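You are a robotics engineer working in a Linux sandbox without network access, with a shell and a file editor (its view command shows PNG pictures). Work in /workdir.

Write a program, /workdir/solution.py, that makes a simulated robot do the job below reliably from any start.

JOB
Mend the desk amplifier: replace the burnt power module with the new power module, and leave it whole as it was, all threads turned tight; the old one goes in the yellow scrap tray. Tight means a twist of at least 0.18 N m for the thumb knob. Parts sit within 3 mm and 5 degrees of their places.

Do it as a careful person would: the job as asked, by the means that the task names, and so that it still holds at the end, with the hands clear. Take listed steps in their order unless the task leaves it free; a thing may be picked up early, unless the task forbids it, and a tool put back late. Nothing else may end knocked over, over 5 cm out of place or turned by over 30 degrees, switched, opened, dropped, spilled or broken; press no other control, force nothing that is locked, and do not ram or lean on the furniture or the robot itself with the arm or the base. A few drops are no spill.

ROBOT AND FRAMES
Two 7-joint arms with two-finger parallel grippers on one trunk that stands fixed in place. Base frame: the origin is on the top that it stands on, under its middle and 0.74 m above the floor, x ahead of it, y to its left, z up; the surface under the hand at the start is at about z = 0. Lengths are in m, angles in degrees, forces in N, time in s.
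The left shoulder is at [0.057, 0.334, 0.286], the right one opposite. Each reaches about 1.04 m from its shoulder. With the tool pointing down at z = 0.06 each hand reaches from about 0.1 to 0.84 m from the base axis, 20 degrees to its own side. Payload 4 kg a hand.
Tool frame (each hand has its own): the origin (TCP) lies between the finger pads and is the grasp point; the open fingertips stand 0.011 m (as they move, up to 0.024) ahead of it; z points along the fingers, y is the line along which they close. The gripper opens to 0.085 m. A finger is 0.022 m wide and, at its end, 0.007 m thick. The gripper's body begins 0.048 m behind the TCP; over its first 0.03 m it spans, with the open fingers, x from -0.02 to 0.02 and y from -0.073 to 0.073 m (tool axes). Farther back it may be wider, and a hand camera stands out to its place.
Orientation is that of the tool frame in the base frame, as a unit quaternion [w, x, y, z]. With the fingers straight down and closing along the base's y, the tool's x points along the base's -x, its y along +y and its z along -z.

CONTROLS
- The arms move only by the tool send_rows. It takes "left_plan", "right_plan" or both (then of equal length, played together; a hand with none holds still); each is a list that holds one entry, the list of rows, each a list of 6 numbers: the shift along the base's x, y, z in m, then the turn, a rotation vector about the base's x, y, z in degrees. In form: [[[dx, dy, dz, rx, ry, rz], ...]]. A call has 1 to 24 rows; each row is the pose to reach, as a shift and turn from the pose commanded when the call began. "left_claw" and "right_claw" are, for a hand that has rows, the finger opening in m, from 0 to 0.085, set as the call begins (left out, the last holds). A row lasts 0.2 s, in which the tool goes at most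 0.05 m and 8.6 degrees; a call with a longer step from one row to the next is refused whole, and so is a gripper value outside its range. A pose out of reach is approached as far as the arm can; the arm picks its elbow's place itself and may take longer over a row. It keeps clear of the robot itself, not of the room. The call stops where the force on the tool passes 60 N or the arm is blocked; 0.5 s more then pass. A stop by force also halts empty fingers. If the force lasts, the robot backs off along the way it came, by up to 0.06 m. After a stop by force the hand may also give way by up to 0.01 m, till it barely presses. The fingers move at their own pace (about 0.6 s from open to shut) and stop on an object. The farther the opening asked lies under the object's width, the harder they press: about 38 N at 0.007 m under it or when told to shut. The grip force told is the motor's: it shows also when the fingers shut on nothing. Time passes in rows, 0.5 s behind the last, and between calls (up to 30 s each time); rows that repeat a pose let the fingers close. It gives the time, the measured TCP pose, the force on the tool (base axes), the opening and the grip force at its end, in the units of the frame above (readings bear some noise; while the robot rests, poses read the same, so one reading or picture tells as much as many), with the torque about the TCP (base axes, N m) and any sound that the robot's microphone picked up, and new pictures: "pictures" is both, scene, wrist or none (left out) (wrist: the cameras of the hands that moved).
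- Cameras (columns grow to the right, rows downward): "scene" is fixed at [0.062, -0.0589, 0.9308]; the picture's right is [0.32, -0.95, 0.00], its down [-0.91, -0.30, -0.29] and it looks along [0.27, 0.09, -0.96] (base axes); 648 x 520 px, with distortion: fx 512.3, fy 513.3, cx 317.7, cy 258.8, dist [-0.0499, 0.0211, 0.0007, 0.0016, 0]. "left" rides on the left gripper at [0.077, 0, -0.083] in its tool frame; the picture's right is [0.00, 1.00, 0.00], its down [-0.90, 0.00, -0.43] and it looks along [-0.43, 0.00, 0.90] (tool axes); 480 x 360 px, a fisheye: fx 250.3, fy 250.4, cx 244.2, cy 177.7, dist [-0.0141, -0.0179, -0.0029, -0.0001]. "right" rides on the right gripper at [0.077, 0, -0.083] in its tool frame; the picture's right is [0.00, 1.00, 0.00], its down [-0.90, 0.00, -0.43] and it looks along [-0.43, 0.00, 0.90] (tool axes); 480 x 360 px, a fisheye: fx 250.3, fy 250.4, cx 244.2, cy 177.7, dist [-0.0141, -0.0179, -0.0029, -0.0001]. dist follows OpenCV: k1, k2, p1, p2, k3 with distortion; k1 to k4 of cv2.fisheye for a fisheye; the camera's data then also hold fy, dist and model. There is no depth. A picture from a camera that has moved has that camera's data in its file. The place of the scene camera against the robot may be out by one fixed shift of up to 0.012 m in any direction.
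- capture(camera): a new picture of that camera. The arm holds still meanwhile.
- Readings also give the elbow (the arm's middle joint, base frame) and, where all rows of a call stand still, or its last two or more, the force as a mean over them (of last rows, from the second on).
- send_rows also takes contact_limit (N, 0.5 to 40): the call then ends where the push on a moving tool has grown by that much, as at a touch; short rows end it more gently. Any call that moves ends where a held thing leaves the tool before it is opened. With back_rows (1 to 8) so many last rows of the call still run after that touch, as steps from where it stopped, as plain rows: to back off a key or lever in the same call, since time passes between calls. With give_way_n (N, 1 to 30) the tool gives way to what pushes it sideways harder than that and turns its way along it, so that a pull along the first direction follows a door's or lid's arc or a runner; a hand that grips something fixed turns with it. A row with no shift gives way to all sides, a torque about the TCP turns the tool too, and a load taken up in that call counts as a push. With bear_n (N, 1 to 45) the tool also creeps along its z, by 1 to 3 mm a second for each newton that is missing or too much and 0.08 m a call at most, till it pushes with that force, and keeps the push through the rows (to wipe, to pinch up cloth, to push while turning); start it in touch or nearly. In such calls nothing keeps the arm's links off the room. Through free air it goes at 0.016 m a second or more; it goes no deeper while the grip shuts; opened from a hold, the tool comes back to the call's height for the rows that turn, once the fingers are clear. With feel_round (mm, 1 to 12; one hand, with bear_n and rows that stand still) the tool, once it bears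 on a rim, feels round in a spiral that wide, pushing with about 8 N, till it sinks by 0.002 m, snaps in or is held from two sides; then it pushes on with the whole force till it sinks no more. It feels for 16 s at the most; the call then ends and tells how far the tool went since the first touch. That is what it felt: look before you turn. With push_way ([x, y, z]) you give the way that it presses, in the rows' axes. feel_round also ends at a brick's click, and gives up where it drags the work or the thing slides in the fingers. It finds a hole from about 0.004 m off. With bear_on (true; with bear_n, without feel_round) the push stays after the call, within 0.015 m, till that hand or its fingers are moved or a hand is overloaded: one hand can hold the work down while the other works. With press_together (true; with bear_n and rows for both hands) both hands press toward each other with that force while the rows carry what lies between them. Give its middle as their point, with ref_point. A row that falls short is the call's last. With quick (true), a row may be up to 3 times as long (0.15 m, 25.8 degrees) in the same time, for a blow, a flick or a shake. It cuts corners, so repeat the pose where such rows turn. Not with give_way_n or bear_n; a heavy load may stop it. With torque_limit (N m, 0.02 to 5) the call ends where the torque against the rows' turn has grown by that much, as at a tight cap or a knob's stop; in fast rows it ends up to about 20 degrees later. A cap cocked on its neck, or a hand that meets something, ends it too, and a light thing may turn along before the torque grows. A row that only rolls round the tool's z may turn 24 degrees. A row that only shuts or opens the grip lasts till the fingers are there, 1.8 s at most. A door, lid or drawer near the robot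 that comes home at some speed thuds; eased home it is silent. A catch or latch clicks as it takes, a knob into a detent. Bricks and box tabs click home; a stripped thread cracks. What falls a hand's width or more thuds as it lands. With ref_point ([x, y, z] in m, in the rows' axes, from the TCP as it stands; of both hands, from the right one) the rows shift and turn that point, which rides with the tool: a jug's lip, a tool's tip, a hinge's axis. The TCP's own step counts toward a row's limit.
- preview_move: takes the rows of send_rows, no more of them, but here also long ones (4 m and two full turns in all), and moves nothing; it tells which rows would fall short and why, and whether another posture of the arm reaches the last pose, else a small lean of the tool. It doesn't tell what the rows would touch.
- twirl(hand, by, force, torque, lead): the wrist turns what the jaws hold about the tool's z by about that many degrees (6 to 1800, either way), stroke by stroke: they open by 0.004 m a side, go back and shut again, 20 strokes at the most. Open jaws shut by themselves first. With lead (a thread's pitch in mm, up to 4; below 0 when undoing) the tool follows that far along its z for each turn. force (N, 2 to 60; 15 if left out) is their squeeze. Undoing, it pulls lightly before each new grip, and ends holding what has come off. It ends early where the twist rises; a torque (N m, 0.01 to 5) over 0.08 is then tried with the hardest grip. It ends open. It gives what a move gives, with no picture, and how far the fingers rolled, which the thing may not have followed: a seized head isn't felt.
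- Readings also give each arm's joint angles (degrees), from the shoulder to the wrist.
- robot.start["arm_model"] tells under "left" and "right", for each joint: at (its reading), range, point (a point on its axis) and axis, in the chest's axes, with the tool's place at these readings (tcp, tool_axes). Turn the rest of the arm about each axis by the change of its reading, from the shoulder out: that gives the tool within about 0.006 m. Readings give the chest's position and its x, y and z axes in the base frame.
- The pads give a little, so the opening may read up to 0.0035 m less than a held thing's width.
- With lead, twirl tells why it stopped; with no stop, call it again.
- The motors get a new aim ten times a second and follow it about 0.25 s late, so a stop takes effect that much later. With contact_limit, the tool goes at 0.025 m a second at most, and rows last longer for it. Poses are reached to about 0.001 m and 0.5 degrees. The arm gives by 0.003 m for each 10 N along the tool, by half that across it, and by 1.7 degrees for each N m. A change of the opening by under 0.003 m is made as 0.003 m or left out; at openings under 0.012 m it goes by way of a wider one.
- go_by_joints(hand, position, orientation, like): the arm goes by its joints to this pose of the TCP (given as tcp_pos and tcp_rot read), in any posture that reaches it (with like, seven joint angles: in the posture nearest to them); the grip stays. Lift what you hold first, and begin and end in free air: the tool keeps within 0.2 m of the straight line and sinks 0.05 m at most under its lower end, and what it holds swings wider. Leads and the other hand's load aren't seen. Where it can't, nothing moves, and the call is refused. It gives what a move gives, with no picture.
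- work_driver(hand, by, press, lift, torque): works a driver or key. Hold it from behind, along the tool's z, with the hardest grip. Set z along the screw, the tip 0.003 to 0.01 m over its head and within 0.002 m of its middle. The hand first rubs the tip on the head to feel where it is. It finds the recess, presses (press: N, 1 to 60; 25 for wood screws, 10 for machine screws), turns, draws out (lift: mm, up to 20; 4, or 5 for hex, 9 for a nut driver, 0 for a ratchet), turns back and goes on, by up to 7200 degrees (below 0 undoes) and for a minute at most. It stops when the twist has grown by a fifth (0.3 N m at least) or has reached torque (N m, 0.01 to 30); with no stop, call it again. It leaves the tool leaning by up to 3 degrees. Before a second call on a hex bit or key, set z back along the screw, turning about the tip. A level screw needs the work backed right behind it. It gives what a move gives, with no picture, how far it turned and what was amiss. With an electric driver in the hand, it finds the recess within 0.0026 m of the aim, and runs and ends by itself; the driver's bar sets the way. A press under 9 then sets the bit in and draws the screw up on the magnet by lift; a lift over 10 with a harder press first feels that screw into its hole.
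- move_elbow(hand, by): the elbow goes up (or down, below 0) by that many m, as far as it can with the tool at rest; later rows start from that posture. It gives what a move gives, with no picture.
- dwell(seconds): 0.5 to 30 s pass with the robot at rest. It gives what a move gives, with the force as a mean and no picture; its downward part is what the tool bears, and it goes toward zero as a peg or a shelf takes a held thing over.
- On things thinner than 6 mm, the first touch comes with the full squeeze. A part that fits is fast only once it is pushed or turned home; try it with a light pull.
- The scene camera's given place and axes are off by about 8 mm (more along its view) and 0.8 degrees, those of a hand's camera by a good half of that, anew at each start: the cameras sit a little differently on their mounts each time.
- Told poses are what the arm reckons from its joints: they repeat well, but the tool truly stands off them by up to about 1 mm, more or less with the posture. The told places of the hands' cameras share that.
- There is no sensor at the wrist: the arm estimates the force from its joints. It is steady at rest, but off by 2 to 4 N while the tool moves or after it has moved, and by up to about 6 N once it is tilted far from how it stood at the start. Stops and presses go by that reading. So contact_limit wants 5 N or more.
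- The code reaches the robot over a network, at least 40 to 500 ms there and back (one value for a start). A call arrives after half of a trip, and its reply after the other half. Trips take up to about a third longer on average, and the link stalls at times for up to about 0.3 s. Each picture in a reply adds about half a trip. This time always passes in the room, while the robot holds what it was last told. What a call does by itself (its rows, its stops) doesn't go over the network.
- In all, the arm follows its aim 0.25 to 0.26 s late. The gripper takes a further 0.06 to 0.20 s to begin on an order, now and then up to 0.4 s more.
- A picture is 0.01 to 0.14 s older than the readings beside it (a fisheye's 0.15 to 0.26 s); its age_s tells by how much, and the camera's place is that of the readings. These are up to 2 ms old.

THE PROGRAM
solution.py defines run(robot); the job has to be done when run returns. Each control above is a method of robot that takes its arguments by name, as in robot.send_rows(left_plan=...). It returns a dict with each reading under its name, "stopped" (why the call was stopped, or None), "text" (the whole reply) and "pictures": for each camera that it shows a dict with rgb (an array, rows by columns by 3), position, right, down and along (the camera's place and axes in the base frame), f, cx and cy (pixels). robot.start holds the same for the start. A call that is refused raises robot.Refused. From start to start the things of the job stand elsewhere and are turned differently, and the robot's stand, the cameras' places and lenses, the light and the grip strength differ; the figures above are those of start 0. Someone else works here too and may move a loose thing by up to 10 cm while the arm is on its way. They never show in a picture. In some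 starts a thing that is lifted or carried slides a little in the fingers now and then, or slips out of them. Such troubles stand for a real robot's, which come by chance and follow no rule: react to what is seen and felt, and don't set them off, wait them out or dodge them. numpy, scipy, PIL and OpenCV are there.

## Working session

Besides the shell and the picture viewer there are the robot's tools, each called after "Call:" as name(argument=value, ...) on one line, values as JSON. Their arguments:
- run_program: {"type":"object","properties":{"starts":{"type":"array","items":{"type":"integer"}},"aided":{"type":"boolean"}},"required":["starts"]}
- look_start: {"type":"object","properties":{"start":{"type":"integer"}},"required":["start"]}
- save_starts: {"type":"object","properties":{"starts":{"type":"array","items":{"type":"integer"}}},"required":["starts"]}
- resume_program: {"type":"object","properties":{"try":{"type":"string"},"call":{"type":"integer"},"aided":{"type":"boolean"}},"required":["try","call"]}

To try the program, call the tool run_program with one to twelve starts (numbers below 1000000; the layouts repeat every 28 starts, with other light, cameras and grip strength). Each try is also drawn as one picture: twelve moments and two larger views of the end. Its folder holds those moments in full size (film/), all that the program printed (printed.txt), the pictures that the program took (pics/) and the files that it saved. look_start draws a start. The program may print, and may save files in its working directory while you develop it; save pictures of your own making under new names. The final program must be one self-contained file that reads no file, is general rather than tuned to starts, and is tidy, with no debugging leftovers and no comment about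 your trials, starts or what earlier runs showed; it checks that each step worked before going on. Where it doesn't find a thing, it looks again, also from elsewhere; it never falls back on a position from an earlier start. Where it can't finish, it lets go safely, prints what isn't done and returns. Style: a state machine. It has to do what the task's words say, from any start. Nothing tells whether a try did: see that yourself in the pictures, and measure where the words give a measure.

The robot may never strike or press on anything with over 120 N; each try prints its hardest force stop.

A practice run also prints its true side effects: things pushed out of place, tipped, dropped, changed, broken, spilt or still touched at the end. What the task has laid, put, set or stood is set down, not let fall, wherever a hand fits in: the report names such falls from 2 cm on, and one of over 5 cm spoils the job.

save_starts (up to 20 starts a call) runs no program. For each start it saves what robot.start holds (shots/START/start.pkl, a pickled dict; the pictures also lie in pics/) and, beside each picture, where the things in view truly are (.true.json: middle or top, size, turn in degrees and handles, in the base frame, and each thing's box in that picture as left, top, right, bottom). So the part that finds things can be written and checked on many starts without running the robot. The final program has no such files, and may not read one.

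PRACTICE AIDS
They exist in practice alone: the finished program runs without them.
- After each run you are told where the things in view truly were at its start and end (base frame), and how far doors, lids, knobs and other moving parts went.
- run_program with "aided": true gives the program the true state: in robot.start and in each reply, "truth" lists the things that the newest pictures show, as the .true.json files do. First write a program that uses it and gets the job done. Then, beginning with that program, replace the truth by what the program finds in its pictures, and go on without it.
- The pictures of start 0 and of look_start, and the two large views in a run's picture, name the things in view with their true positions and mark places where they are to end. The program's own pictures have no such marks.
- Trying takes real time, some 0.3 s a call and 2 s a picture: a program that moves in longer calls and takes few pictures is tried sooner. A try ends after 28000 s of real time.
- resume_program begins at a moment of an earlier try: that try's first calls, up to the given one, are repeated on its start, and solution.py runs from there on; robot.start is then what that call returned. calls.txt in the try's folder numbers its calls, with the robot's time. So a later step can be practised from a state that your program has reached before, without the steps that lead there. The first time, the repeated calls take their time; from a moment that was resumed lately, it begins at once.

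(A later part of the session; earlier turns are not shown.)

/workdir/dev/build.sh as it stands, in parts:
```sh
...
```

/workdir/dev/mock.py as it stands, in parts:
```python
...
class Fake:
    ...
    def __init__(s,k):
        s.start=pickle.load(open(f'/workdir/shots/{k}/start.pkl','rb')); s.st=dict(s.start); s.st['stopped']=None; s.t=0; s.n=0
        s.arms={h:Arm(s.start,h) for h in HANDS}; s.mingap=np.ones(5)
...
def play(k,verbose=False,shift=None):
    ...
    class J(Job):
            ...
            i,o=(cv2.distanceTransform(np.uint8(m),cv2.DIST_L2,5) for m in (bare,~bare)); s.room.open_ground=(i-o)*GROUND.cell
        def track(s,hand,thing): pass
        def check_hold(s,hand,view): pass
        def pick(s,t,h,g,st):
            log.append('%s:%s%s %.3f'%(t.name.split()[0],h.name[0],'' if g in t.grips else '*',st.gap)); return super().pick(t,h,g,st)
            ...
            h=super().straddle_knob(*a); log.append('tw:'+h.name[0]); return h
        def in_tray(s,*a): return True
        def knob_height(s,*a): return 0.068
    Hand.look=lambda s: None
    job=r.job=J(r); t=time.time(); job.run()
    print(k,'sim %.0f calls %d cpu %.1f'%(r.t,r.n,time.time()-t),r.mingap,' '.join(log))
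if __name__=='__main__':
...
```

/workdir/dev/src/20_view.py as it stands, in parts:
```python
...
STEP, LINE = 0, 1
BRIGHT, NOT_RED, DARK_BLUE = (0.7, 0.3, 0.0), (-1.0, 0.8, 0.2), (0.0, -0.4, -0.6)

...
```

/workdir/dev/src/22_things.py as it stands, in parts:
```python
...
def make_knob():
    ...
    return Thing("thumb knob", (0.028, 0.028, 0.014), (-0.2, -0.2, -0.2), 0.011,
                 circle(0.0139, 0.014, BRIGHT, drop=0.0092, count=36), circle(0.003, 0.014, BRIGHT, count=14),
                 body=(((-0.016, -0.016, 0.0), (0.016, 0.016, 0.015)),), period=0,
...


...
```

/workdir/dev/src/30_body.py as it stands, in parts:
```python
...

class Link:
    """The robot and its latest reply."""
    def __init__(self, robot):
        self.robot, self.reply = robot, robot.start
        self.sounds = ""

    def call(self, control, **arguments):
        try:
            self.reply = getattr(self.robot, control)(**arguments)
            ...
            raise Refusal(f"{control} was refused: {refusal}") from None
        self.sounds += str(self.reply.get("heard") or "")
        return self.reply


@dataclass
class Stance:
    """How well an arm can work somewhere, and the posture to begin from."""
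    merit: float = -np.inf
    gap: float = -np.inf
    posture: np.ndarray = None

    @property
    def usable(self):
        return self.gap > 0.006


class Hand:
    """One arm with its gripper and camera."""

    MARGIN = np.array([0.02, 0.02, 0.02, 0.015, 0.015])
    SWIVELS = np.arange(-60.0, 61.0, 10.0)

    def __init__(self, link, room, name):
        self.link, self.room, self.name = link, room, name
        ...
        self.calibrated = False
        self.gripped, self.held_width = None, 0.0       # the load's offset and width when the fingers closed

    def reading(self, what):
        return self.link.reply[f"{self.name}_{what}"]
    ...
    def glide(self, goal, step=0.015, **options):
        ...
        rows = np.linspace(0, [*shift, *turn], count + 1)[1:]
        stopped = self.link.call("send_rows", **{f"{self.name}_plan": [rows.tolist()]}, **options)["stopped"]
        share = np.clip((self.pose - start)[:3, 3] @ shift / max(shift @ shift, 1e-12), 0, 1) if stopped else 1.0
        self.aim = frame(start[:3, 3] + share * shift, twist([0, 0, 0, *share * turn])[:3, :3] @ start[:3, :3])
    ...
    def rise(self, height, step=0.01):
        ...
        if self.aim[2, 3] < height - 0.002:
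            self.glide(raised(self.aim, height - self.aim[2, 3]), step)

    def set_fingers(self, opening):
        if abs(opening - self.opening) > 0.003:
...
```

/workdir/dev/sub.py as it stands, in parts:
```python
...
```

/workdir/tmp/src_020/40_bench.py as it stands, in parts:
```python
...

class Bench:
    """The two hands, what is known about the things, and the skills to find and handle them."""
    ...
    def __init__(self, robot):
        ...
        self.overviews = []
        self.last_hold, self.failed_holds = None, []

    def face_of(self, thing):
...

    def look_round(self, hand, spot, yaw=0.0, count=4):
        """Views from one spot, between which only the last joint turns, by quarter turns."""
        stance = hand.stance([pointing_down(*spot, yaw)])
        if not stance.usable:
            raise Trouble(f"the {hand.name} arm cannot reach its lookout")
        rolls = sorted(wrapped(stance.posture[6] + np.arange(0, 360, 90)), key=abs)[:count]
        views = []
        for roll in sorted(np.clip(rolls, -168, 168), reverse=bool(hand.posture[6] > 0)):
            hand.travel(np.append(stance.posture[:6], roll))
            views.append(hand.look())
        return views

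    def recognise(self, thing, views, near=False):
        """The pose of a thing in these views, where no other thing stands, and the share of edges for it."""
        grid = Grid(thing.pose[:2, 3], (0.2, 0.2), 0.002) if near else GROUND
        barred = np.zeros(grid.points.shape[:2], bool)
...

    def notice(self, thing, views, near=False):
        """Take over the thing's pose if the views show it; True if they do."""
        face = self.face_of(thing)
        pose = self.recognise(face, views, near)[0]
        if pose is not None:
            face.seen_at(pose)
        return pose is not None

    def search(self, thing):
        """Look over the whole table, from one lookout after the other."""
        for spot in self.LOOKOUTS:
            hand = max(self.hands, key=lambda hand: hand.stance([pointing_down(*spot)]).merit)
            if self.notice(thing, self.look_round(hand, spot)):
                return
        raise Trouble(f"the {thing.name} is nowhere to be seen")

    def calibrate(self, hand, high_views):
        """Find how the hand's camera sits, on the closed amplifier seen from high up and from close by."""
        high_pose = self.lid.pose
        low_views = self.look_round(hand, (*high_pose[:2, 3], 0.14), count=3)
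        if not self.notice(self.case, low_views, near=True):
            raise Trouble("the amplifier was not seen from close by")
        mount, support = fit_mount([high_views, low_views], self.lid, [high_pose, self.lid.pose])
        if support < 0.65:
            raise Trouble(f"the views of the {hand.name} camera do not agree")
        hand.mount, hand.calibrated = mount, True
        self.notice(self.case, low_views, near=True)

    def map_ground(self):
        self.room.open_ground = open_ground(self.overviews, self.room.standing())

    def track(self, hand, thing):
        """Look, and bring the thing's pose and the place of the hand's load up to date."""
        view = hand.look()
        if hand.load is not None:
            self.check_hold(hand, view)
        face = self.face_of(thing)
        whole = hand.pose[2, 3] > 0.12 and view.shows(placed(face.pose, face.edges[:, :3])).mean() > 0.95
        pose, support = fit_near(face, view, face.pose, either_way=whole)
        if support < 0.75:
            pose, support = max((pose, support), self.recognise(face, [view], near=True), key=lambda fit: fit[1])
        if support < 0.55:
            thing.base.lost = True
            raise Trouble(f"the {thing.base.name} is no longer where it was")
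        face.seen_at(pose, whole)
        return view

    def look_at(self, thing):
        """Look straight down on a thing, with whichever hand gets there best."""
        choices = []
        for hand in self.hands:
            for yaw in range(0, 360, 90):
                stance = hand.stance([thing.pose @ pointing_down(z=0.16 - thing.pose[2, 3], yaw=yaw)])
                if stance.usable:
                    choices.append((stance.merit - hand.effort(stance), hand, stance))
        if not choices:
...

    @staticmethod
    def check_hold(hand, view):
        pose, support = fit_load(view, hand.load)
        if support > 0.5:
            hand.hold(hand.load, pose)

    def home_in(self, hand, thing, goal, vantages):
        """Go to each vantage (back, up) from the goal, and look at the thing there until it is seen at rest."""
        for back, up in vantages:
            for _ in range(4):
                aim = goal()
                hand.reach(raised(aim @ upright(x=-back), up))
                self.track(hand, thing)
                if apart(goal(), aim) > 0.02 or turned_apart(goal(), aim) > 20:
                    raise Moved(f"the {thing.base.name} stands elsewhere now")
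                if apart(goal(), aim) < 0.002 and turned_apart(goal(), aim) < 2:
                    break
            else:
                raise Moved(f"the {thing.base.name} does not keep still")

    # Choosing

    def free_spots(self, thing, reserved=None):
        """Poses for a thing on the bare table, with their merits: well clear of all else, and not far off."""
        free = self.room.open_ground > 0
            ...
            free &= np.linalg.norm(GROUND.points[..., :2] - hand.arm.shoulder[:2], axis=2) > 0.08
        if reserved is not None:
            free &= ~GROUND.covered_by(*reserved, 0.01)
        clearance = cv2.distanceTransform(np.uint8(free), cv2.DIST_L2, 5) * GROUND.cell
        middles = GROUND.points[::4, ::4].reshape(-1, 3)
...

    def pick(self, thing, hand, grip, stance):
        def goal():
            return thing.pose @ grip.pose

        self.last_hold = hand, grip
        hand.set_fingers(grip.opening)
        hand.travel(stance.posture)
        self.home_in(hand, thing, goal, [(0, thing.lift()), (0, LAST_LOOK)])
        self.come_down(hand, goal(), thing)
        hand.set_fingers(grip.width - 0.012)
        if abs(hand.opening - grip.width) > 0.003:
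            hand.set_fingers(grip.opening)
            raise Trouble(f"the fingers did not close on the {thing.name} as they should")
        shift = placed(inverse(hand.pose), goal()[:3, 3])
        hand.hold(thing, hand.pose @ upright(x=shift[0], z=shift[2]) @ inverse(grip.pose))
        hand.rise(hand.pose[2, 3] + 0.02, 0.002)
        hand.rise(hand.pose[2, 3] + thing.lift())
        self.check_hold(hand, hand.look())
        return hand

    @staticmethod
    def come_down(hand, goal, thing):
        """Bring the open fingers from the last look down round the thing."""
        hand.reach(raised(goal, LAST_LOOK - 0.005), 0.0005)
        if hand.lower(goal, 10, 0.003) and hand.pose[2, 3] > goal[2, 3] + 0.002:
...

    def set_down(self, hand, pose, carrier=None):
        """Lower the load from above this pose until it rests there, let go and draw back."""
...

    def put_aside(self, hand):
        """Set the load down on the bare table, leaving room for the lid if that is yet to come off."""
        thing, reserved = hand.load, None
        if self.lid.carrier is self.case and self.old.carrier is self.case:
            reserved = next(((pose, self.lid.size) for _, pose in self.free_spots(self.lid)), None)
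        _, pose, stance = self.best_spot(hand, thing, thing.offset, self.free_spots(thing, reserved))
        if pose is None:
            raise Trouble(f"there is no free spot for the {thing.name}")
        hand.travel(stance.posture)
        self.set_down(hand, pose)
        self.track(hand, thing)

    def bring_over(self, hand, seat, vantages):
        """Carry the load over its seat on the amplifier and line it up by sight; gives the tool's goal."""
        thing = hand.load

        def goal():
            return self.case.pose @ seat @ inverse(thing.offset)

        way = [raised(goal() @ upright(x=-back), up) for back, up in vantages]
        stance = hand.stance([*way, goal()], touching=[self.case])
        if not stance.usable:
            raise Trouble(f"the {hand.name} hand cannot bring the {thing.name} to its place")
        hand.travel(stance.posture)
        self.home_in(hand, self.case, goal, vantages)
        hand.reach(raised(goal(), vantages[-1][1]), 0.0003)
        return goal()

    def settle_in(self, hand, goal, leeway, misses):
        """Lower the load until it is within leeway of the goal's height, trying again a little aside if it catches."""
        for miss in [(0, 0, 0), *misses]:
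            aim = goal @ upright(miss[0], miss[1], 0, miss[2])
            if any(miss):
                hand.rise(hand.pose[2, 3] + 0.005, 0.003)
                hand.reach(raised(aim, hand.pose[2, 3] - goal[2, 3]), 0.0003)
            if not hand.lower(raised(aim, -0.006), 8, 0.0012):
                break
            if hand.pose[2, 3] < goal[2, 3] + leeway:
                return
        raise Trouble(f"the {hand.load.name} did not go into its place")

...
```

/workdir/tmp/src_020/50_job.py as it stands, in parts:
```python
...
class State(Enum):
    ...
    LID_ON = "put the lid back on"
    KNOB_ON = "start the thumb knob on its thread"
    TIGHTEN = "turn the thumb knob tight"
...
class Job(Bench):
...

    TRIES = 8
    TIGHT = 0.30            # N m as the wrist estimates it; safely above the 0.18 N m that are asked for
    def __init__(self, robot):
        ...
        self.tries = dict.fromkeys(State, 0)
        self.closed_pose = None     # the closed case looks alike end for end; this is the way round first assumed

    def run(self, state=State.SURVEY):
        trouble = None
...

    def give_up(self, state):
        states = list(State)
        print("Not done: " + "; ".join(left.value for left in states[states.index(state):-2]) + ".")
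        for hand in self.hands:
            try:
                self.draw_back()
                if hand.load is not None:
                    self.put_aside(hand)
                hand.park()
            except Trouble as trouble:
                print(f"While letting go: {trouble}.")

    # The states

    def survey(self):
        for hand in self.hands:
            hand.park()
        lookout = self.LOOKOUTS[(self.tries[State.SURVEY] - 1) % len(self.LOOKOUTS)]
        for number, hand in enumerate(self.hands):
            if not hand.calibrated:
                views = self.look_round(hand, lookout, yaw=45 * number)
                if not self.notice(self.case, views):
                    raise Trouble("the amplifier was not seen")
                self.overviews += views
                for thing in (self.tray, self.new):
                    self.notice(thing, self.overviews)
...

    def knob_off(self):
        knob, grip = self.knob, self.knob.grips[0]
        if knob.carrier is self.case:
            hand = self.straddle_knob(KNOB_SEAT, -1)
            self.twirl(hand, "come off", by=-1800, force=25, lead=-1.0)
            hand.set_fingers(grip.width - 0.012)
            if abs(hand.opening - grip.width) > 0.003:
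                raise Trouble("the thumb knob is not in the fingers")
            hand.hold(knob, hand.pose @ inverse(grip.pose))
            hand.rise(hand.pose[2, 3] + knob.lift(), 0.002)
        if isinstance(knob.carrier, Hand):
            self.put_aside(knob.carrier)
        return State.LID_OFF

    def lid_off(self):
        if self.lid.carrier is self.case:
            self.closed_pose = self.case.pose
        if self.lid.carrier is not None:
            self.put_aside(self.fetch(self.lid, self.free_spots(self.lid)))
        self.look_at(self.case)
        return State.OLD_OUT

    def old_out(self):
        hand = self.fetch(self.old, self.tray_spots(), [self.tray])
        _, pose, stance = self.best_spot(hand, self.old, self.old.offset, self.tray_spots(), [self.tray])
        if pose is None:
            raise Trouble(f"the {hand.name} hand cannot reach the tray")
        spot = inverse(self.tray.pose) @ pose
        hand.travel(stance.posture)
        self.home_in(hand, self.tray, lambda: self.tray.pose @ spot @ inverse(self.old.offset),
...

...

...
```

```bash
cd /workdir && python3 - <<'E'
exec(open('/workdir/dev/sub.py').read())
s=open('/workdir/dev/src/40_bench.py').read()
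def between(s,a,b,new):
    i=s.index(a); j=s.index(b,i) if b else len(s); return s[:i]+new+s[j:]
s=between(s,'    def look_round(','    def recognise(','''    def look_round(self, hand, spot, yaw=0.0, count=4):
        """Views from one spot, between which only the last joint turns, by quarter turns as far as there is room."""
        stance = hand.stance([pointing_down(*spot, yaw)])
        if not stance.usable:
            return []
        rolls = np.clip(sorted(wrapped(stance.posture[6] + np.arange(0, 360, 90)), key=abs), -168, 168)
        postures = np.array([[*stance.posture[:6], roll] for roll in rolls])
        postures = postures[hand.gaps(postures, hand.other.parked_posture)[:, :4].min(axis=1) > LEAST_GAP][:count]
        views = []
        for posture in sorted(postures, key=lambda posture: posture[6], reverse=bool(hand.posture[6] > 0)):
            hand.travel(posture)
            views.append(hand.look())
        return views

''')
s=between(s,'    def notice(','    def map_ground(','''    def notice(self, thing, views, near=False):
        """Take over the thing's pose if the views show it; True if they do."""
        face = self.face_of(thing)
        pose = self.recognise(face, views, near)[0] if views else None
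        if pose is not None:
            face.seen_at(pose)
        return pose is not None

    def search(self, thing):
        """Look round the place where the thing was last, then from one lookout after the other."""
        for spot in ((*thing.pose[:2, 3], 0.2), *self.LOOKOUTS):
            hand = max(self.hands, key=lambda hand: hand.stance([pointing_down(*spot)]).merit)
            if self.notice(thing, self.look_round(hand, spot)):
                return
        raise Trouble(f"the {thing.name} is nowhere to be seen")

    def calibrate(self, hand, high_views):
        """Find how the hand's camera sits, on the closed amplifier seen from high up and from close by."""
        high = self.lid.pose, high_views
        hand.lens = fit_lens(self.lid, [high])[0]
        low_views = self.look_round(hand, (*self.lid.pose[:2, 3], 0.14), count=3)
        if len(low_views) < 2 or not self.notice(self.case, low_views, near=True):
            raise Trouble("the amplifier was not seen from close by")
        for _ in range(2):
            hand.lens, support = fit_lens(self.lid, [high, (self.lid.pose, low_views)])
        if support < 0.8:
            raise Trouble(f"the views of the {hand.name} camera do not agree")
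        hand.calibrated = True
        self.notice(self.case, low_views, near=True)

''')
s=between(s,'    def track(','    def look_at(','''    def track(self, hand, thing):
        """Look, and bring the thing's pose up to date; gives the view."""
        view, face = hand.look(), self.face_of(thing)
        both_ends = face.period == 360 and hand.pose[2, 3] > 0.12 and share_shown(view, face, face.pose) > 0.95
        pose, support = fit_near(face, view, face.pose, (0, 180) if both_ends else (0,))
        if support < 0.7:
            pose, support = max((pose, support), self.recognise(face, [view], near=True), key=lambda fit: fit[1])
        if support < 0.55:
            thing.base.lost = True
            raise Trouble(f"the {thing.base.name} is no longer where it was")
        face.seen_at(pose)
        return view

    def confirm(self, hand, thing):
        """Look, and make sure that a thing just let go is where it was put."""
        view = self.track(hand, thing)
        if self.face_of(thing) is not thing:
            pose, support = fit_pose([view], thing, thing.pose, ON_GROUND, (4, 2.5, 1.5))
            if support < 0.35 or apart(pose, thing.pose) > 0.004:
                thing.put(levelled(thing.pose, 0.0))
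                thing.lost = True
                raise Trouble(f"the {thing.name} is not where it was put")

''')
s=between(s,'    @staticmethod\n    def check_hold','    def home_in(','')
s=between(s,'    def pick(','    @staticmethod\n    def come_down','''    def pick(self, thing, hand, grip, stance):
        def goal():
            return thing.pose @ grip.pose

        self.last_hold = hand, grip
        hand.set_fingers(grip.opening)
        hand.travel(stance.posture)
        self.home_in(hand, thing, goal, [(0, thing.lift()), (0, LAST_LOOK)])
        self.come_down(hand, goal(), thing)
        hand.take(thing, grip, thing.pose)
        self.lift_out(hand)
        return hand

    @staticmethod
    def lift_out(hand):
        """Raise the load, at first slowly, to where it is carried, and see how it sits."""
        height = hand.pose[2, 3] + hand.load.lift()
        hand.rise(hand.pose[2, 3] + 0.02, 0.002)
        hand.rise(height)
        hand.look()

''')
s=s.replace("hand.reach(raised(goal, LAST_LOOK - 0.005), 0.0005)","hand.reach(raised(goal, LAST_LOOK - 0.005))")
s=between(s,'    def set_down(','    def put_aside(','''    @staticmethod
    def touch_down(hand, goal, pose, leeway):
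        """Lower the load until it bears on something; True if it is then within leeway of the pose's height."""
        if not hand.lower(raised(goal, -0.014), 8):
            raise Trouble(f"the {hand.load.name} did not come to rest")
        if hand.load.pose[2, 3] > pose[2, 3] + leeway:
            hand.look()
        return hand.load.pose[2, 3] < pose[2, 3] + leeway

    def set_down(self, hand, pose, carrier=None):
        """Lower the load from above this pose until it rests there, let go and draw back."""
        thing = hand.load
        goal = pose @ inverse(thing.offset)
        hand.reach(raised(goal, hand.pose[2, 3] - goal[2, 3]))
        hand.lower(raised(goal, 0.012), 10, 0.005)
        if not self.touch_down(hand, goal, pose, 0.008):
            self.taken_spots.append((pose, thing.size))
            raise Trouble(f"something lies where the {thing.name} was to go")
        rest = levelled(thing.pose, pose[2, 3])
        hand.let_go(rest if carrier is None else inverse(carrier.pose) @ rest, carrier)
        hand.rise(goal[2, 3] + thing.lift(pose))
        self.confirm(hand, thing)

''')
s=between(s,'    def put_aside(',None,'''    def put_aside(self, hand):
        """Set the load down on the bare table, leaving room for the lid if that is yet to come off."""
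        thing, reserved = hand.load, []
        if self.lid.carrier is self.case and self.old.carrier is self.case:
            reserved = [(pose, self.lid.size) for _, pose in self.free_spots(self.lid)[:1]]
        _, pose, stance = self.best_spot(hand, thing, thing.offset, self.free_spots(thing, reserved))
        if pose is None:
            raise Trouble(f"there is no free spot for the {thing.name}")
        hand.travel(stance.posture)
        self.set_down(hand, pose)

    def fit_in(self, thing, fitting, seats):
        """Bring a thing onto one of these seats on the amplifier; gives the hand, which still holds it.

        Where it catches, the hand draws back, looks again and tries a little aside.
        """
        spots = [(0.0, self.case.pose @ seat) for seat in seats]
        hand = self.fetch(thing, spots, [self.case])
        _, pose, stance = self.best_spot(hand, thing, thing.offset, spots, [self.case])
        if pose is None:
            raise Trouble(f"the {hand.name} hand cannot bring the {thing.name} to its place")
        seat = inverse(self.case.pose) @ pose
        hand.travel(stance.posture)
        vantages = [(thing.stand_off, thing.lift(seat)), *((0, up) for up in fitting.closer_looks)]
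        for x, y, yaw in [(0, 0, 0), *fitting.asides]:
            def goal():
                return self.case.pose @ seat @ upright(x, y, 0, yaw) @ inverse(thing.offset)

            self.home_in(hand, self.case, goal, vantages)
            vantages = vantages[-1:]
            height = raised(goal(), vantages[0][1])
            hand.reach(height)
            hand.reach(raised(goal(), fitting.approach))
            if self.touch_down(hand, goal(), seat, fitting.leeway):
                return hand
            hand.rise(height[2, 3])
        raise Trouble(f"the {thing.name} did not go into its place")


''')
s=s.replace('def free_spots(self, thing, reserved=None):','def free_spots(self, thing, reserved=()):')
s=s.replace('''        if reserved is not None:
            free &= ~GROUND.covered_by(*reserved, 0.01)
''','''        for pose, size in (*reserved, *self.taken_spots):
            free &= ~GROUND.covered_by(pose, size, 0.01)
''')
s=s.replace('''        self.last_hold, self.failed_holds = None, []
''','''        self.last_hold, self.failed_holds, self.taken_spots = None, [], []
''')
s=s.replace('''class Bench:''','''@dataclass
class Fitting:
    """How a part goes onto its seat; heights count from there."""
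    closer_looks: tuple         # heights from which to look again on the way down
    approach: float             # the height from which to feel the way
    leeway: float               # how high it may stay and yet be in
    asides: list                # shifts and turns to try where it catches


def ring(radius, count):
    return [(radius * math.cos(angle), radius * math.sin(angle), 0) for angle in np.arange(count) * math.tau / count]


MODULE_FITTING = Fitting((0.05,), 0.02, 0.0055, [(0, 0, 0), *ring(0.0012, 6), *ring(0.0024, 8)])
LID_FITTING = Fitting((), 0.038, 0.0035, [(0, 0, 0), *ring(0.0012, 6), (0, 0, 1), (0, 0, -1)])
KNOB_FITTING = Fitting((), 0.014, 0.0035, [(0, 0, 0), *ring(0.0012, 6), *ring(0.0024, 10)])


class Bench:''',1)
open('/workdir/dev/src/40_bench.py','w').write(s)
sub('30','''        return self.gap > 0.006''','''        return self.gap > LEAST_GAP''')
sub('30','''class Link:''','''LEAST_GAP = 0.006


class Link:''')

s=open('/workdir/dev/src/50_job.py').read()
s=s.replace('KNOB_ON = "start the thumb knob on its thread"','KNOB_ON = "set the thumb knob on its stud"')
s=s.replace('TRIES = 8','TRIES = 12')
s=s.replace('''first assumed
''','''first assumed
        self.thread, self.done_up = 0.0, 0.0        # degrees that the knob took to come off, and has gone back on
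''')
s=between(s,'    def give_up(','    # The states','''    def give_up(self, state):
        """Say what is left, set down what is held, on a free spot or else right below, and draw back."""
        states = list(State)
        print("Not done: " + "; ".join(left.value for left in states[states.index(state):-2]) + ".")
        for hand in self.hands:
            for way_out in (self.put_aside, self.lay_down):
                if hand.load is not None:
                    self.attempt(self.draw_back)
                    self.attempt(way_out, hand)
        self.attempt(self.draw_back)
        self.attempt(self.clear)

    @staticmethod
    def attempt(action, *arguments):
        try:
            action(*arguments)
        except Trouble as trouble:
            print(f"While letting go: {trouble}.")

    @staticmethod
    def lay_down(hand):
        hand.lower(raised(hand.aim, -0.01 - hand.load.pose[2, 3]), 8)
        hand.let_go(hand.load.pose)

''')
s=between(s,'    def knob_off(','def run(robot)','''    def knob_off(self):
        if self.knob.carrier is self.case:
            self.unscrew(KNOB_SEAT)
        if isinstance(self.knob.carrier, Hand):
            self.put_aside(self.knob.carrier)
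        return State.LID_OFF

    def lid_off(self):
        if self.lid.carrier is self.case:
            self.closed_pose = self.case.pose
        if self.lid.carrier is not None:
            self.put_aside(self.fetch(self.lid, self.free_spots(self.lid)))
        view = self.look_at(self.case)
        ways = [self.case.pose @ upright(yaw=half) for half in (0, 180)]
        shares = [share_tinted(view, placed(way, WINDINGS), YELLOW) for way in ways]
        if abs(shares[0] - shares[1]) < 0.25:
            raise Trouble("the transformer, which tells the ends of the case apart, was not seen")
        self.case.put(ways[np.argmax(shares)])
        return State.OLD_OUT

    def old_out(self):
        hand = self.fetch(self.old, self.tray_spots(), [self.tray])
        _, pose, stance = self.best_spot(hand, self.old, self.old.offset, self.tray_spots(), [self.tray])
        if pose is None:
            raise Trouble(f"the {hand.name} hand cannot reach the tray")
        spot = inverse(self.tray.pose) @ pose
        hand.travel(stance.posture)
        self.home_in(hand, self.tray, lambda: self.tray.pose @ spot @ inverse(self.old.offset),
                     [(0, self.old.lift(pose)), (0, 0.06)])
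        self.set_down(hand, self.tray.pose @ spot, self.tray)
        return State.NEW_IN

    def new_in(self):
        hand = self.fit_in(self.new, MODULE_FITTING, [MODULE_SEAT])
        for force in (18, 28):
            if "snap" not in hand.sounds:
                hand.lower(raised(hand.aim, -0.012), force, 0.0005)
        if "snap" not in hand.sounds:
            raise Trouble("the new module did not snap home")
        self.release(hand, MODULE_SEAT)
        return State.LID_ON

    def lid_on(self):
        seat = LID_SEAT @ upright(yaw=180 * (turned_apart(self.case.pose, self.closed_pose) > 90))
        self.release(self.fit_in(self.lid, LID_FITTING, [seat]), seat)
        return State.KNOB_ON

    def knob_on(self):
        seats = [THREAD_START @ upright(yaw=yaw) for yaw in range(0, 360, 45)]
        self.release(self.fit_in(self.knob, KNOB_FITTING, seats), THREAD_START)
        self.done_up = 0.0
        return State.TIGHTEN

    def tighten(self):
        """The knob is home once it has run down about as far as it ran up, and the twist has risen there."""
        hand = self.straddle_knob(self.knob.offset, 1)
        rolled, tight = hand.twirl("torque asked", self.thread + 360, by=900, force=20, lead=1.0, torque=self.TIGHT)
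        self.done_up += rolled
        self.knob.put(raised(THREAD_START, max(-0.001 * self.done_up / 360, -0.0055)), self.case)
        self.release_knob(hand)
        if tight and self.done_up > 0.75 * self.thread:
            return State.CLEAR
        if not tight and self.done_up < self.thread + 360:
            raise Trouble("the turning stopped before the knob was tight")
        print("The thumb knob did not run down its thread as it should; it comes off again.")
        self.unscrew(self.knob.offset)
        return State.KNOB_ON

    def clear(self):
        for hand in self.hands:
            hand.park()
        return State.DONE

    # Helpers of the states

    def release(self, hand, seat):
        """Leave the load on this seat on the amplifier, and see that it is there."""
        thing = hand.load
        hand.let_go(seat, self.case)
        hand.rise(0.135)
        self.confirm(hand, thing)

    def release_knob(self, hand):
        hand.set_fingers(self.knob.grips[0].opening)
        hand.rise(0.135)
        self.track(hand, self.case)

    def unscrew(self, seat):
        """Turn the knob, which sits at that height, off its stud and lift it away."""
        hand, grip = self.straddle_knob(seat, -1), self.knob.grips[0]
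        rolled, off = hand.twirl("come off", 4500, by=-1800, force=25, lead=-1.0)
        self.thread = max(self.thread, rolled)
        if not off:
            self.release_knob(hand)
            raise Trouble("the thumb knob did not come off")
        hand.take(self.knob, grip, hand.pose @ inverse(grip.pose))
        self.lift_out(hand)

    def straddle_knob(self, seat, way):
        """Bring open fingers round the knob, which sits at that height on its stud; gives the hand."""
        grip = self.knob.grips[0]
        stances = {hand: hand.twirl_stance(self.case.pose @ seat @ grip.pose, LAST_LOOK, way,
                                           touching=[self.case], opening=grip.opening) for hand in self.hands}
        able = [hand for hand in self.hands if stances[hand].usable]
        if not able:
            raise Trouble("no arm has room to turn the thumb knob")
        hand = max(able, key=lambda hand: stances[hand].merit - hand.effort(stances[hand]))
        hand.set_fingers(grip.opening)
        hand.travel(stances[hand].posture)
        yaw = yaw_of(hand.aim)

        def goal():
            return upright(*(self.case.pose @ seat)[:3, 3], yaw) @ grip.pose

        self.home_in(hand, self.case, goal, [(0, LAST_LOOK)])
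        self.come_down(hand, goal(), self.knob)
        return hand


''')
open('/workdir/dev/src/50_job.py','w').write(s)
sub('30','''        self.sounds = ""

    def call''','''
    def call''')
sub('30','''        self.sounds += str(self.reply.get("heard") or "")
''','')
sub('30','''        self.gripped, self.held_width = None, 0.0       # the load's offset and width when the fingers closed
''','''        self.gripped, self.held_width = None, 0.0       # the load's offset and width when the fingers closed
        self.sounds = ""                # what was heard since the hand last rose
''')
sub('30','''        stopped = self.link.call("send_rows", **{f"{self.name}_plan": [rows.tolist()]}, **options)["stopped"]
''','''        reply = self.link.call("send_rows", **{f"{self.name}_plan": [rows.tolist()]}, **options)
        stopped = reply["stopped"]
        self.sounds += str(reply.get("heard") or "")
''')
sub('30','''            self.glide(raised(self.aim, height - self.aim[2, 3]), step)
''','''            self.glide(raised(self.aim, height - self.aim[2, 3]), step)
            self.sounds = ""
''')
E
cat > dev/recorder.py <<'E'

# ---- dev-only recorder
import pickle as _pickle, time as _time, traceback as _tb, builtins as _bi
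_TRACE = open('trace.txt', 'w')
def _t(*a): _bi.print(*a, file=_TRACE, flush=True)
def print(*a): _bi.print(*a); _t('>>>', *a)
class _Rec:
    def __init__(s, robot):
        s._r = robot; s.Refused = robot.Refused; s.start = robot.start; s.log = []; s.tag = ''; s.truth = {}; s.t0 = _time.time(); s.clock = 0
        if 'arm_model' not in s.start:
            s.start = dict(s.start); s.start['arm_model'] = _pickle.load(open('/workdir/shots/0/start.pkl', 'rb'))['arm_model']
        s._note('start', {}, s.start)
    def _note(s, name, kw, rep):
        d = {k: v for k, v in rep.items() if k != 'pictures'}
        d['pictures'] = {c: {**{k: v for k, v in p.items() if k != 'rgb'}, 'png': cv2.imencode('.png', np.ascontiguousarray(p['rgb']))[1]} for c, p in (rep.get('pictures') or {}).items()}
        for t in rep.get('truth') or []: s.truth[t['name']] = t
        if 'clock' in rep: s.clock = rep['clock']
        s.log.append(dict(call=name, kw=kw, rep=d, tag=s.tag, real=_time.time() - s.t0))
        if (rep.get('stopped') and ('contact_limit' not in kw or 'as much as was asked' not in rep['stopped'])) or 'leant' in rep.get('text', '') or rep.get('heard'):
            _t('   [%d %.0fs %s]' % (len(s.log) - 1, s.clock, name), rep.get('heard') or '', (rep.get('stopped') or '')[:110])
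    def __getattr__(s, name):
        f = getattr(s._r, name)
        def call(**kw):
            try: rep = f(**kw)
            except s.Refused as e:
                _t('   REFUSED', name, e); s.log.append(dict(call=name, kw=kw, rep={'refused': str(e), 'pictures': {}}, tag=s.tag, real=_time.time() - s.t0)); raise
            s._note(name, kw, rep); return rep
        return call
    def save(s):
        _pickle.dump(s.log, open('log.pkl', 'wb')); _t('calls', len(s.log), 'clock', s.clock, 'real %.0f' % (_time.time() - s.t0))
_run = run
def run(robot):
    global REC
    REC = _Rec(robot)
    try: _run(REC)
    except Exception: print(_tb.format_exc())
    finally: REC.save()
# ---- dev-only tracing
def _d(p): return '(%.4f %.4f %.4f) y%.1f t%.1f' % (*p[:3, 3], yaw_of(p), np.degrees(np.arccos(np.clip(abs(p[2, 2]), -1, 1))))
_NAMES = {'amplifier': 'amplifier case', 'lid': 'amplifier lid', 'thumb knob': 'thumb knob', 'new module': 'new power module', 'burnt module': 'burnt power module', 'scrap tray': 'yellow scrap tray'}
def _err(thing, pose):
    t = REC.truth.get(_NAMES[thing.name])
    if not t: return ''
    e = placed(upright(yaw=-yaw_of(pose)), pose[:3, 3] - [*t['centre'][:2], t['foot_top_z'][0]]) * 1e3
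    return 'err(%.1f %.1f %.1f) %.0f tilt %s' % (*e, wrapped(yaw_of(pose) - t['yaw'], thing.period or 1), t.get('tilt'))
def _p(*a): _t('[%d %.0fs]' % (len(REC.log) - 1, REC.clock), *a)
def _snapshot(job):
    return dict(things={t.name: (t.offset.copy(), getattr(t.carrier, 'name', None), t.lost) for t in job.room.things},
                hands={h.name: (h.lens, h.calibrated, h.held_width, h.gripped, h.aim) for h in job.hands},
                extra={k: v for k, v in vars(job).items() if isinstance(v, (int, float, bool, np.ndarray))})
def _restore(job, run, state, nth=0):
    L = _pickle.load(open('/workdir/runs/%s/log.pkl' % run, 'rb'))
    name, st, ground = [s for e in L for s in e.get('states', []) if s[0] == state][nth]
    named = {x.name: x for x in [*job.room.things, *job.hands]}
    for n, (off, car, lost) in st['things'].items(): named[n].put(off, named.get(car)); named[n].lost = lost
    for n, v in st['hands'].items(): h = named[n]; h.lens, h.calibrated, h.held_width, h.gripped, h.aim = v
    vars(job).update(st['extra']); job.room.open_ground = ground; job.overviews = [None]; REC.job = job
    return job
def _wrap(cls, name, before=None, after=None):
    f = getattr(cls, name)
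    def g(*a, **k):
        if before: before(*a, **k)
        r = f(*a, **k)
        if after: after(r, *a, **k)
        return r
    setattr(cls, name, g)
for _s in State:
    if _s is not State.DONE:
        def _b(job, _s=_s):
            REC.tag = _s.name; _p('=====', _s.name); REC.job = job
            REC.log[-1].setdefault('states', []).append((_s.name, _snapshot(job), job.room.open_ground))
        _wrap(Job, _s.name.lower(), _b)
_LAST = {}
_few = fit_near
def fit_near(thing, view, *a, **k):
    r = _few(thing, view, *a, **k); _LAST.setdefault('first', r[1]); return r
_fp = fit_pose
def fit_pose(*a, **k):
    r = _fp(*a, **k); _LAST['last'] = r; return r
_fl = fit_load
def fit_load(view, thing, gripped):
    o, s = _fl(view, thing, gripped)
    d = inverse(PADS) @ o @ inverse(gripped) @ PADS
    _p('  load', thing.name, 's%.2f' % s, 'slid', (d[:3, 3] * 1e3).round(1), Rotation.from_matrix(d[:3, :3]).as_rotvec(degrees=True).round(1), _err(thing, view.tool @ o))
    return o, s
_fle = fit_lens
def fit_lens(*a):
    r = _fle(*a); _LAST['lens'] = r[1]; return r
def _note_look(r, hand):
    job = getattr(REC, 'job', None)
    if job: REC.log[-1]['job'] = _snapshot(job)
_wrap(Hand, 'look', None, _note_look)
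_wrap(Bench, 'track', lambda *a: _LAST.clear(), lambda r, b, h, t, *a: _p('  track', h.name[0], 'z%.3f' % h.pose[2, 3], b.face_of(t).name, 's%.2f' % _LAST.get('first', -1), _d(b.face_of(t).pose), _err(b.face_of(t), b.face_of(t).pose)))
_wrap(Bench, 'confirm', None, lambda r, b, h, t: b.face_of(t) is not t and _p('  confirm', t.name, 's%.2f' % _LAST['last'][1], 'off %.1f' % (1e3 * apart(_LAST['last'][0], t.pose)), _err(t, t.pose)))
_wrap(Bench, 'calibrate', None, lambda r, b, h, v: _p('  lens', h.name, 's%.2f' % _LAST['lens'], (h.lens[:3, 3] * 1e3).round(1), _err(b.lid, b.lid.pose)))
_wrap(Bench, 'pick', lambda b, t, h, g, s: _p('  pick', t.name, h.name, _d(t.pose), _err(t, t.pose), 'grip', _d(g.pose), 'gap %.3f' % s.gap))
_wrap(Bench, 'set_down', lambda b, h, p, c=None: _p('  set_down', h.load.name, _d(p)))
_wrap(Bench, 'search', lambda b, t: _p('  search', t.name, REC.truth.get(_NAMES[t.name])), lambda r, b, t: _p('  found', t.name, _d(t.pose), _err(t, t.pose)))
_wrap(Hand, 'lower', None, lambda r, h, g, f, *a: r and _p('  contact', f, 'z %.4f' % h.pose[2, 3], 'load z %.4f' % h.load.pose[2, 3] if h.load else '', h.reading('force')))
_wrap(Hand, 'twirl', None, lambda r, h, *a, **k: _p('  twirl', h.name, r, 'z %.4f' % h.pose[2, 3], h.posture))
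E
python3 - <<'E'
exec(open('/workdir/dev/sub.py').read())
sub('mock.py',"""        def track(s,hand,thing): pass
        def check_hold(s,hand,view): pass
""","""        def track(s,hand,thing): pass
        def confirm(s,hand,thing): pass
""")
sub('mock.py',"""        def in_tray(s,*a): return True
        def knob_height(s,*a): return 0.068
""","")
sub('mock.py',"    Hand.look=lambda s: None\n","    Hand.look=lambda s: None\n    flip=iter([1,0]*99); globals()['share_tinted']=lambda *a: next(flip)\n")
sub('mock.py',"s.st=dict(s.start); s.st['stopped']=None","s.start['stopped']=None; s.st=dict(s.start)")
E
dev/build.sh && python3 dev/mock.py 0 2 7 16 21 26
```

```text
1694 solution.py
The amplifier is mended.
0 sim 729 calls 138 cpu 4.1 [0.038 0.035 0.063 0.01  0.048] tw:l >(0.38 -0.04) lid:l 0.063 >(0.36 -0.17) burnt:r 0.043 >(0.25 0.20) new:l 0.036 lid:l 0.029 thumb:l 0.015 tw:r
While trying to plug the new module in: the new module was shifted to where it can be gripped.
The amplifier is mended.
2 sim 758 calls 149 cpu 4.5 [0.029 0.038 0.011 0.01  0.029] tw:l >(0.10 -0.14) lid:l 0.063 >(0.24 -0.23) burnt:r 0.043 >(0.25 0.20) new:l* 0.011 >(0.22 0.08) new:l 0.031 lid:l 0.029 thumb:l 0.014 tw:l
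The amplifier is mended.
7 sim 754 calls 134 cpu 3.8 [0.036 0.027 0.03  0.01  0.041] tw:r >(0.18 0.22) lid:r 0.063 >(0.21 -0.10) burnt:l 0.043 >(0.05 -0.20) new:r 0.036 lid:r 0.026 thumb:r 0.014 tw:r
The amplifier is mended.
16 sim 738 calls 134 cpu 3.8 [0.039 0.036 0.013 0.01  0.018] tw:r >(0.26 0.06) lid:r 0.048 >(0.10 0.14) burnt:r 0.043 >(0.25 0.20) new:l 0.036 lid:r 0.025 thumb:r 0.015 tw:r
The amplifier is mended.
21 sim 753 calls 142 cpu 4.0 [0.028 0.039 0.008 0.01  0.017] tw:l >(0.21 -0.18) lid:r 0.063 >(0.21 0.13) burnt:l 0.043 >(0.05 -0.20) new:r 0.008 lid:r 0.029 thumb:l 0.014 tw:l
The amplifier is mended.
26 sim 746 calls 138 cpu 4.1 [0.029 0.038 0.008 0.01  0.017] tw:l >(0.24 -0.17) lid:l 0.016 >(0.27 -0.30) burnt:r 0.036 >(0.25 0.20) new:l 0.036 lid:l 0.029 thumb:l 0.015 tw:l
```

```bash
cd /workdir && cat > tmp/d2.py <<'E'
exec(open('/workdir/dev/vis.py').read())
ims=[]
for run in R20:
    VV=log_views(run); out=[]
    for tag,name,face in (('OLD_OUT','burnt module','scrap tray'),('NEW_IN','new module','amplifier'),('TIGHTEN','thumb knob','lid')):
        V=[v for v in VV if v.tag==tag and v.hand.load is None and v.things[name].carrier is not None and v.things[name].carrier.name==('scrap tray' if tag=='OLD_OUT' else 'amplifier')]
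        if not V: continue
        v=V[0] if tag=='TIGHTEN' else V[-1]; t=v.things[name]; f=v.things[face]
        if tag=='TIGHTEN': t.offset=raised(THREAD_START,-0.001)
        f.seen_at(fit_near(f,v,f.pose)[0])
        p,s=fit_pose([v],t,t.pose,ON_GROUND,(4,2.5,1.5))
        wrong=max(fit_pose([v],t,t.pose@upright(*d),ON_GROUND,(4,2.5,1.5))[1] for d in((0,0.03,0),(0,-0.03,0),(0.03,0,0,40)))
        out.append('%s s%.2f off %.1f (wrong %.2f)'%(name,s,apart(p,t.pose)*1e3,wrong))
        if tag=='TIGHTEN': ims.append(crop(draw(v,t,p),v,p[:3,3],half=45))
    print(run,' | '.join(out))
sheet(ims,5)
E
python3 tmp/d2.py
```

```text
020_start1 burnt module s0.66 off 0.6 (wrong 0.25) | new module s1.00 off 0.5 (wrong 0.24) | thumb knob s0.86 off 0.6 (wrong 0.27)
020_start3 burnt module s0.52 off 0.4 (wrong 0.11) | new module s0.98 off 0.6 (wrong 0.14) | thumb knob s0.66 off 0.7 (wrong 0.26)
020_start5 burnt module s0.53 off 1.1 (wrong 0.25) | new module s0.96 off 0.6 (wrong 0.19) | thumb knob s0.74 off 0.6 (wrong 0.28)
020_start6 burnt module s0.63 off 3.9 (wrong 0.12) | new module s1.00 off 0.5 (wrong 0.21) | thumb knob s0.52 off 0.5 (wrong 0.21)
020_start8 burnt module s0.51 off 0.4 (wrong 0.16) | new module s0.95 off 0.6 (wrong 0.24) | thumb knob s0.68 off 0.6 (wrong 0.26)
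020_start9 burnt module s0.54 off 1.8 (wrong 0.20) | new module s0.95 off 0.3 (wrong 0.20) | thumb knob s0.84 off 0.8 (wrong 0.17)
020_start10 burnt module s0.69 off 0.3 (wrong 0.21) | new module s0.95 off 0.3 (wrong 0.19) | thumb knob s0.64 off 0.6 (wrong 0.29)
020_start11 
020_start12 burnt module s0.74 off 0.2 (wrong 0.21) | new module s0.94 off 0.2 (wrong 0.18) | thumb knob s0.60 off 0.4 (wrong 0.23)
020_start14 burnt module s0.73 off 1.2 (wrong 0.14) | new module s0.97 off 0.5 (wrong 0.20) | thumb knob s0.76 off 0.5 (wrong 0.32)
020_start16 burnt module s0.52 off 0.6 (wrong 0.10) | new module s1.00 off 0.1 (wrong 0.17) | thumb knob s0.54 off 0.5 (wrong 0.29)
020_start21 burnt module s0.58 off 3.0 (wrong 0.18) | new module s0.97 off 0.5 (wrong 0.18)
```

View /workdir/tmp/m1.png

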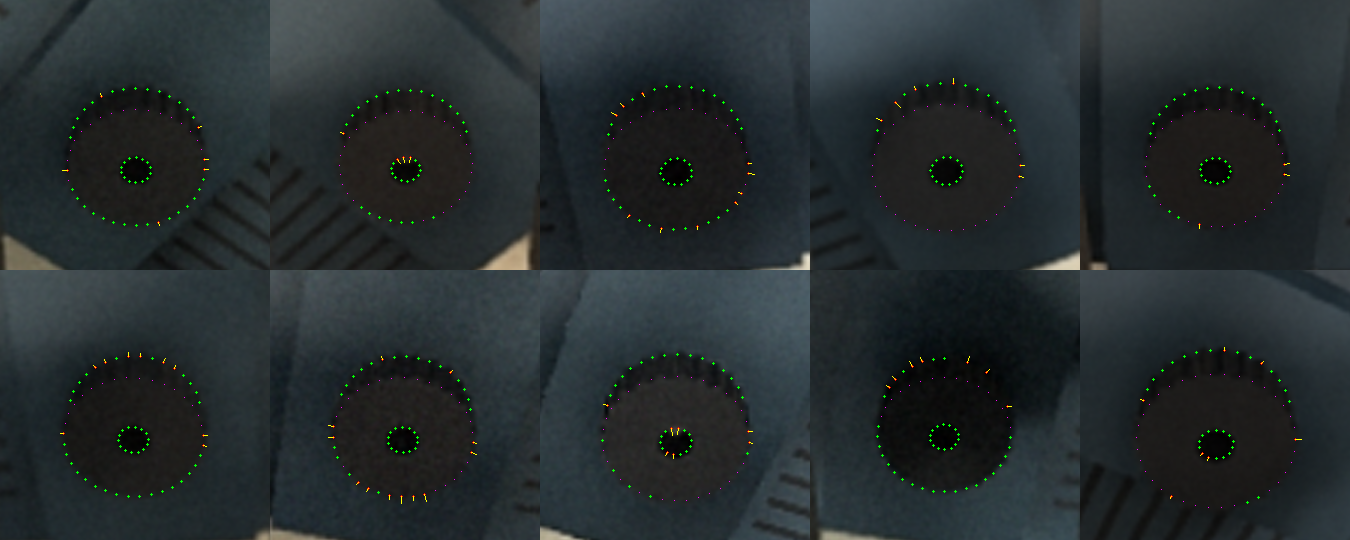

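```bash
cd /workdir && cat > tmp/d3.py <<'E'
exec(open('/workdir/dev/vis.py').read())
from collections import defaultdict
C={'thumb knob':[BRIGHT,(-0.2,0.8,0.4),(-0.4,0.7,0.7),(-0.5,0.9,0.6)],'burnt module':[NOT_RED,(-0.4,1,0),(-0.6,1,0),(-0.8,1,0.0),(-0.5,0.9,0.3)],'new module':[NOT_RED,(-0.4,1,0),(-0.6,1,0),(-0.8,1,0),(-0.5,0.9,0.3)]}
S=defaultdict(list)
for run in R20:
    for v in log_views(run):
        if v.tool[2,3]>0.2 or v.tag=='SURVEY': continue
        for n,cs in C.items():
            t=v.things[n]; car=getattr(t.carrier,'name','table')
            if car in HANDS and t is not v.load or apart(t.pose,v.tool)>0.1: continue
            if n!='thumb knob' and car=='amplifier' and (v.things['lid'].carrier is v.things['amplifier'] or v.tag=='LID_OFF'): continue
            if n=='thumb knob' and v.tag=='TIGHTEN': t.offset=upright(z=0.0725 if v.tool[2,3]<0.129 else 0.068)
            if v.shows(placed(t.pose,t.edges[:,:3]),t).mean()<(0.5 if t is v.load else 0.9): continue
            row=[]
            for c in cs:
                t.outline[:,6:9]=c
                if t is v.load: p,s=fit_pose([v],t,t.pose,(.002,.002,.002,1,1,1),(3,2,1.5))
                else: p,s=fit_pose([v],t,t.pose,(.01,.01,.001,.1,.1,5),(6,2.5,1.5))
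                row.append(s)
            S[n,'hand' if t is v.load else car].append(row)
for k,r in sorted(S.items()):
    r=np.array(r); print(k,len(r),'mean',r.mean(0).round(2),'p10',np.percentile(r,10,axis=0).round(2))
E
python3 tmp/d3.py
```

```text
('burnt module', 'amplifier') 52 mean [0.58 0.52 0.54 0.54 0.54] p10 [0.15 0.14 0.18 0.15 0.19]
('burnt module', 'hand') 44 mean [0.68 0.81 0.82 0.8  0.81] p10 [0.47 0.62 0.63 0.63 0.62]
('burnt module', 'scrap tray') 11 mean [0.59 0.89 0.89 0.83 0.89] p10 [0.52 0.87 0.87 0.79 0.87]
('burnt module', 'table') 3 mean [0.83 0.91 0.91 0.9  0.91] p10 [0.78 0.86 0.86 0.85 0.86]
('new module', 'amplifier') 11 mean [0.97 0.79 0.81 0.9  0.8 ] p10 [0.94 0.58 0.59 0.85 0.59]
('new module', 'hand') 40 mean [0.86 0.88 0.9  0.89 0.88] p10 [0.74 0.81 0.84 0.82 0.8 ]
('new module', 'table') 38 mean [0.91 0.88 0.89 0.9  0.88] p10 [0.88 0.78 0.82 0.84 0.78]
('thumb knob', 'amplifier') 37 mean [0.64 0.71 0.72 0.72] p10 [0.55 0.57 0.57 0.58]
('thumb knob', 'hand') 20 mean [0.86 0.87 0.88 0.88] p10 [0.71 0.73 0.76 0.76]
('thumb knob', 'table') 45 mean [0.99 0.99 0.99 0.99] p10 [0.98 0.97 0.97 0.97]
```

```bash
cd /workdir && python3 - <<'E'
exec(open('/workdir/dev/sub.py').read())
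sub('20','BRIGHT, NOT_RED, DARK_BLUE = (0.7, 0.3, 0.0), (-1.0, 0.8, 0.2), (0.0, -0.4, -0.6)','BRIGHT, NOT_RED, DARK_BLUE = (0.7, 0.3, 0.0), (-0.75, 1.0, 0.0), (0.0, -0.4, -0.6)')
sub('22','''                 circle(0.0139, 0.014, BRIGHT, drop=0.0092, count=36), circle(0.003, 0.014, BRIGHT, count=14),''',
'''                 circle(0.0139, 0.014, (-0.3, 0.8, 0.5), drop=0.0092, count=36), circle(0.003, 0.014, BRIGHT, count=14),''')
sub('40','''    def confirm(self, hand, thing):''','''    def confirm(self, hand, thing, tolerance):''')
sub('40','''fit_pose([view], thing, thing.pose, ON_GROUND, (4, 2.5, 1.5))
            if support < 0.35 or apart(pose, thing.pose) > 0.004:''','''fit_pose([view], thing, thing.pose, ON_GROUND, (6, 2.5, 1.5))
            if support < 0.4 or apart(pose, thing.pose) > tolerance:''')
sub('40','self.confirm(hand, thing)','self.confirm(hand, thing, 0.015)')
sub('50','self.confirm(hand, thing)','self.confirm(hand, thing, 0.003)')
sub('recorder.py',"lambda r, b, h, t: b.face_of(t) is not t","lambda r, b, h, t, tol: b.face_of(t) is not t")
sub('mock.py','def confirm(s,hand,thing)','def confirm(s,*a)')
E
dev/build.sh
```

```text
1694 solution.py
```

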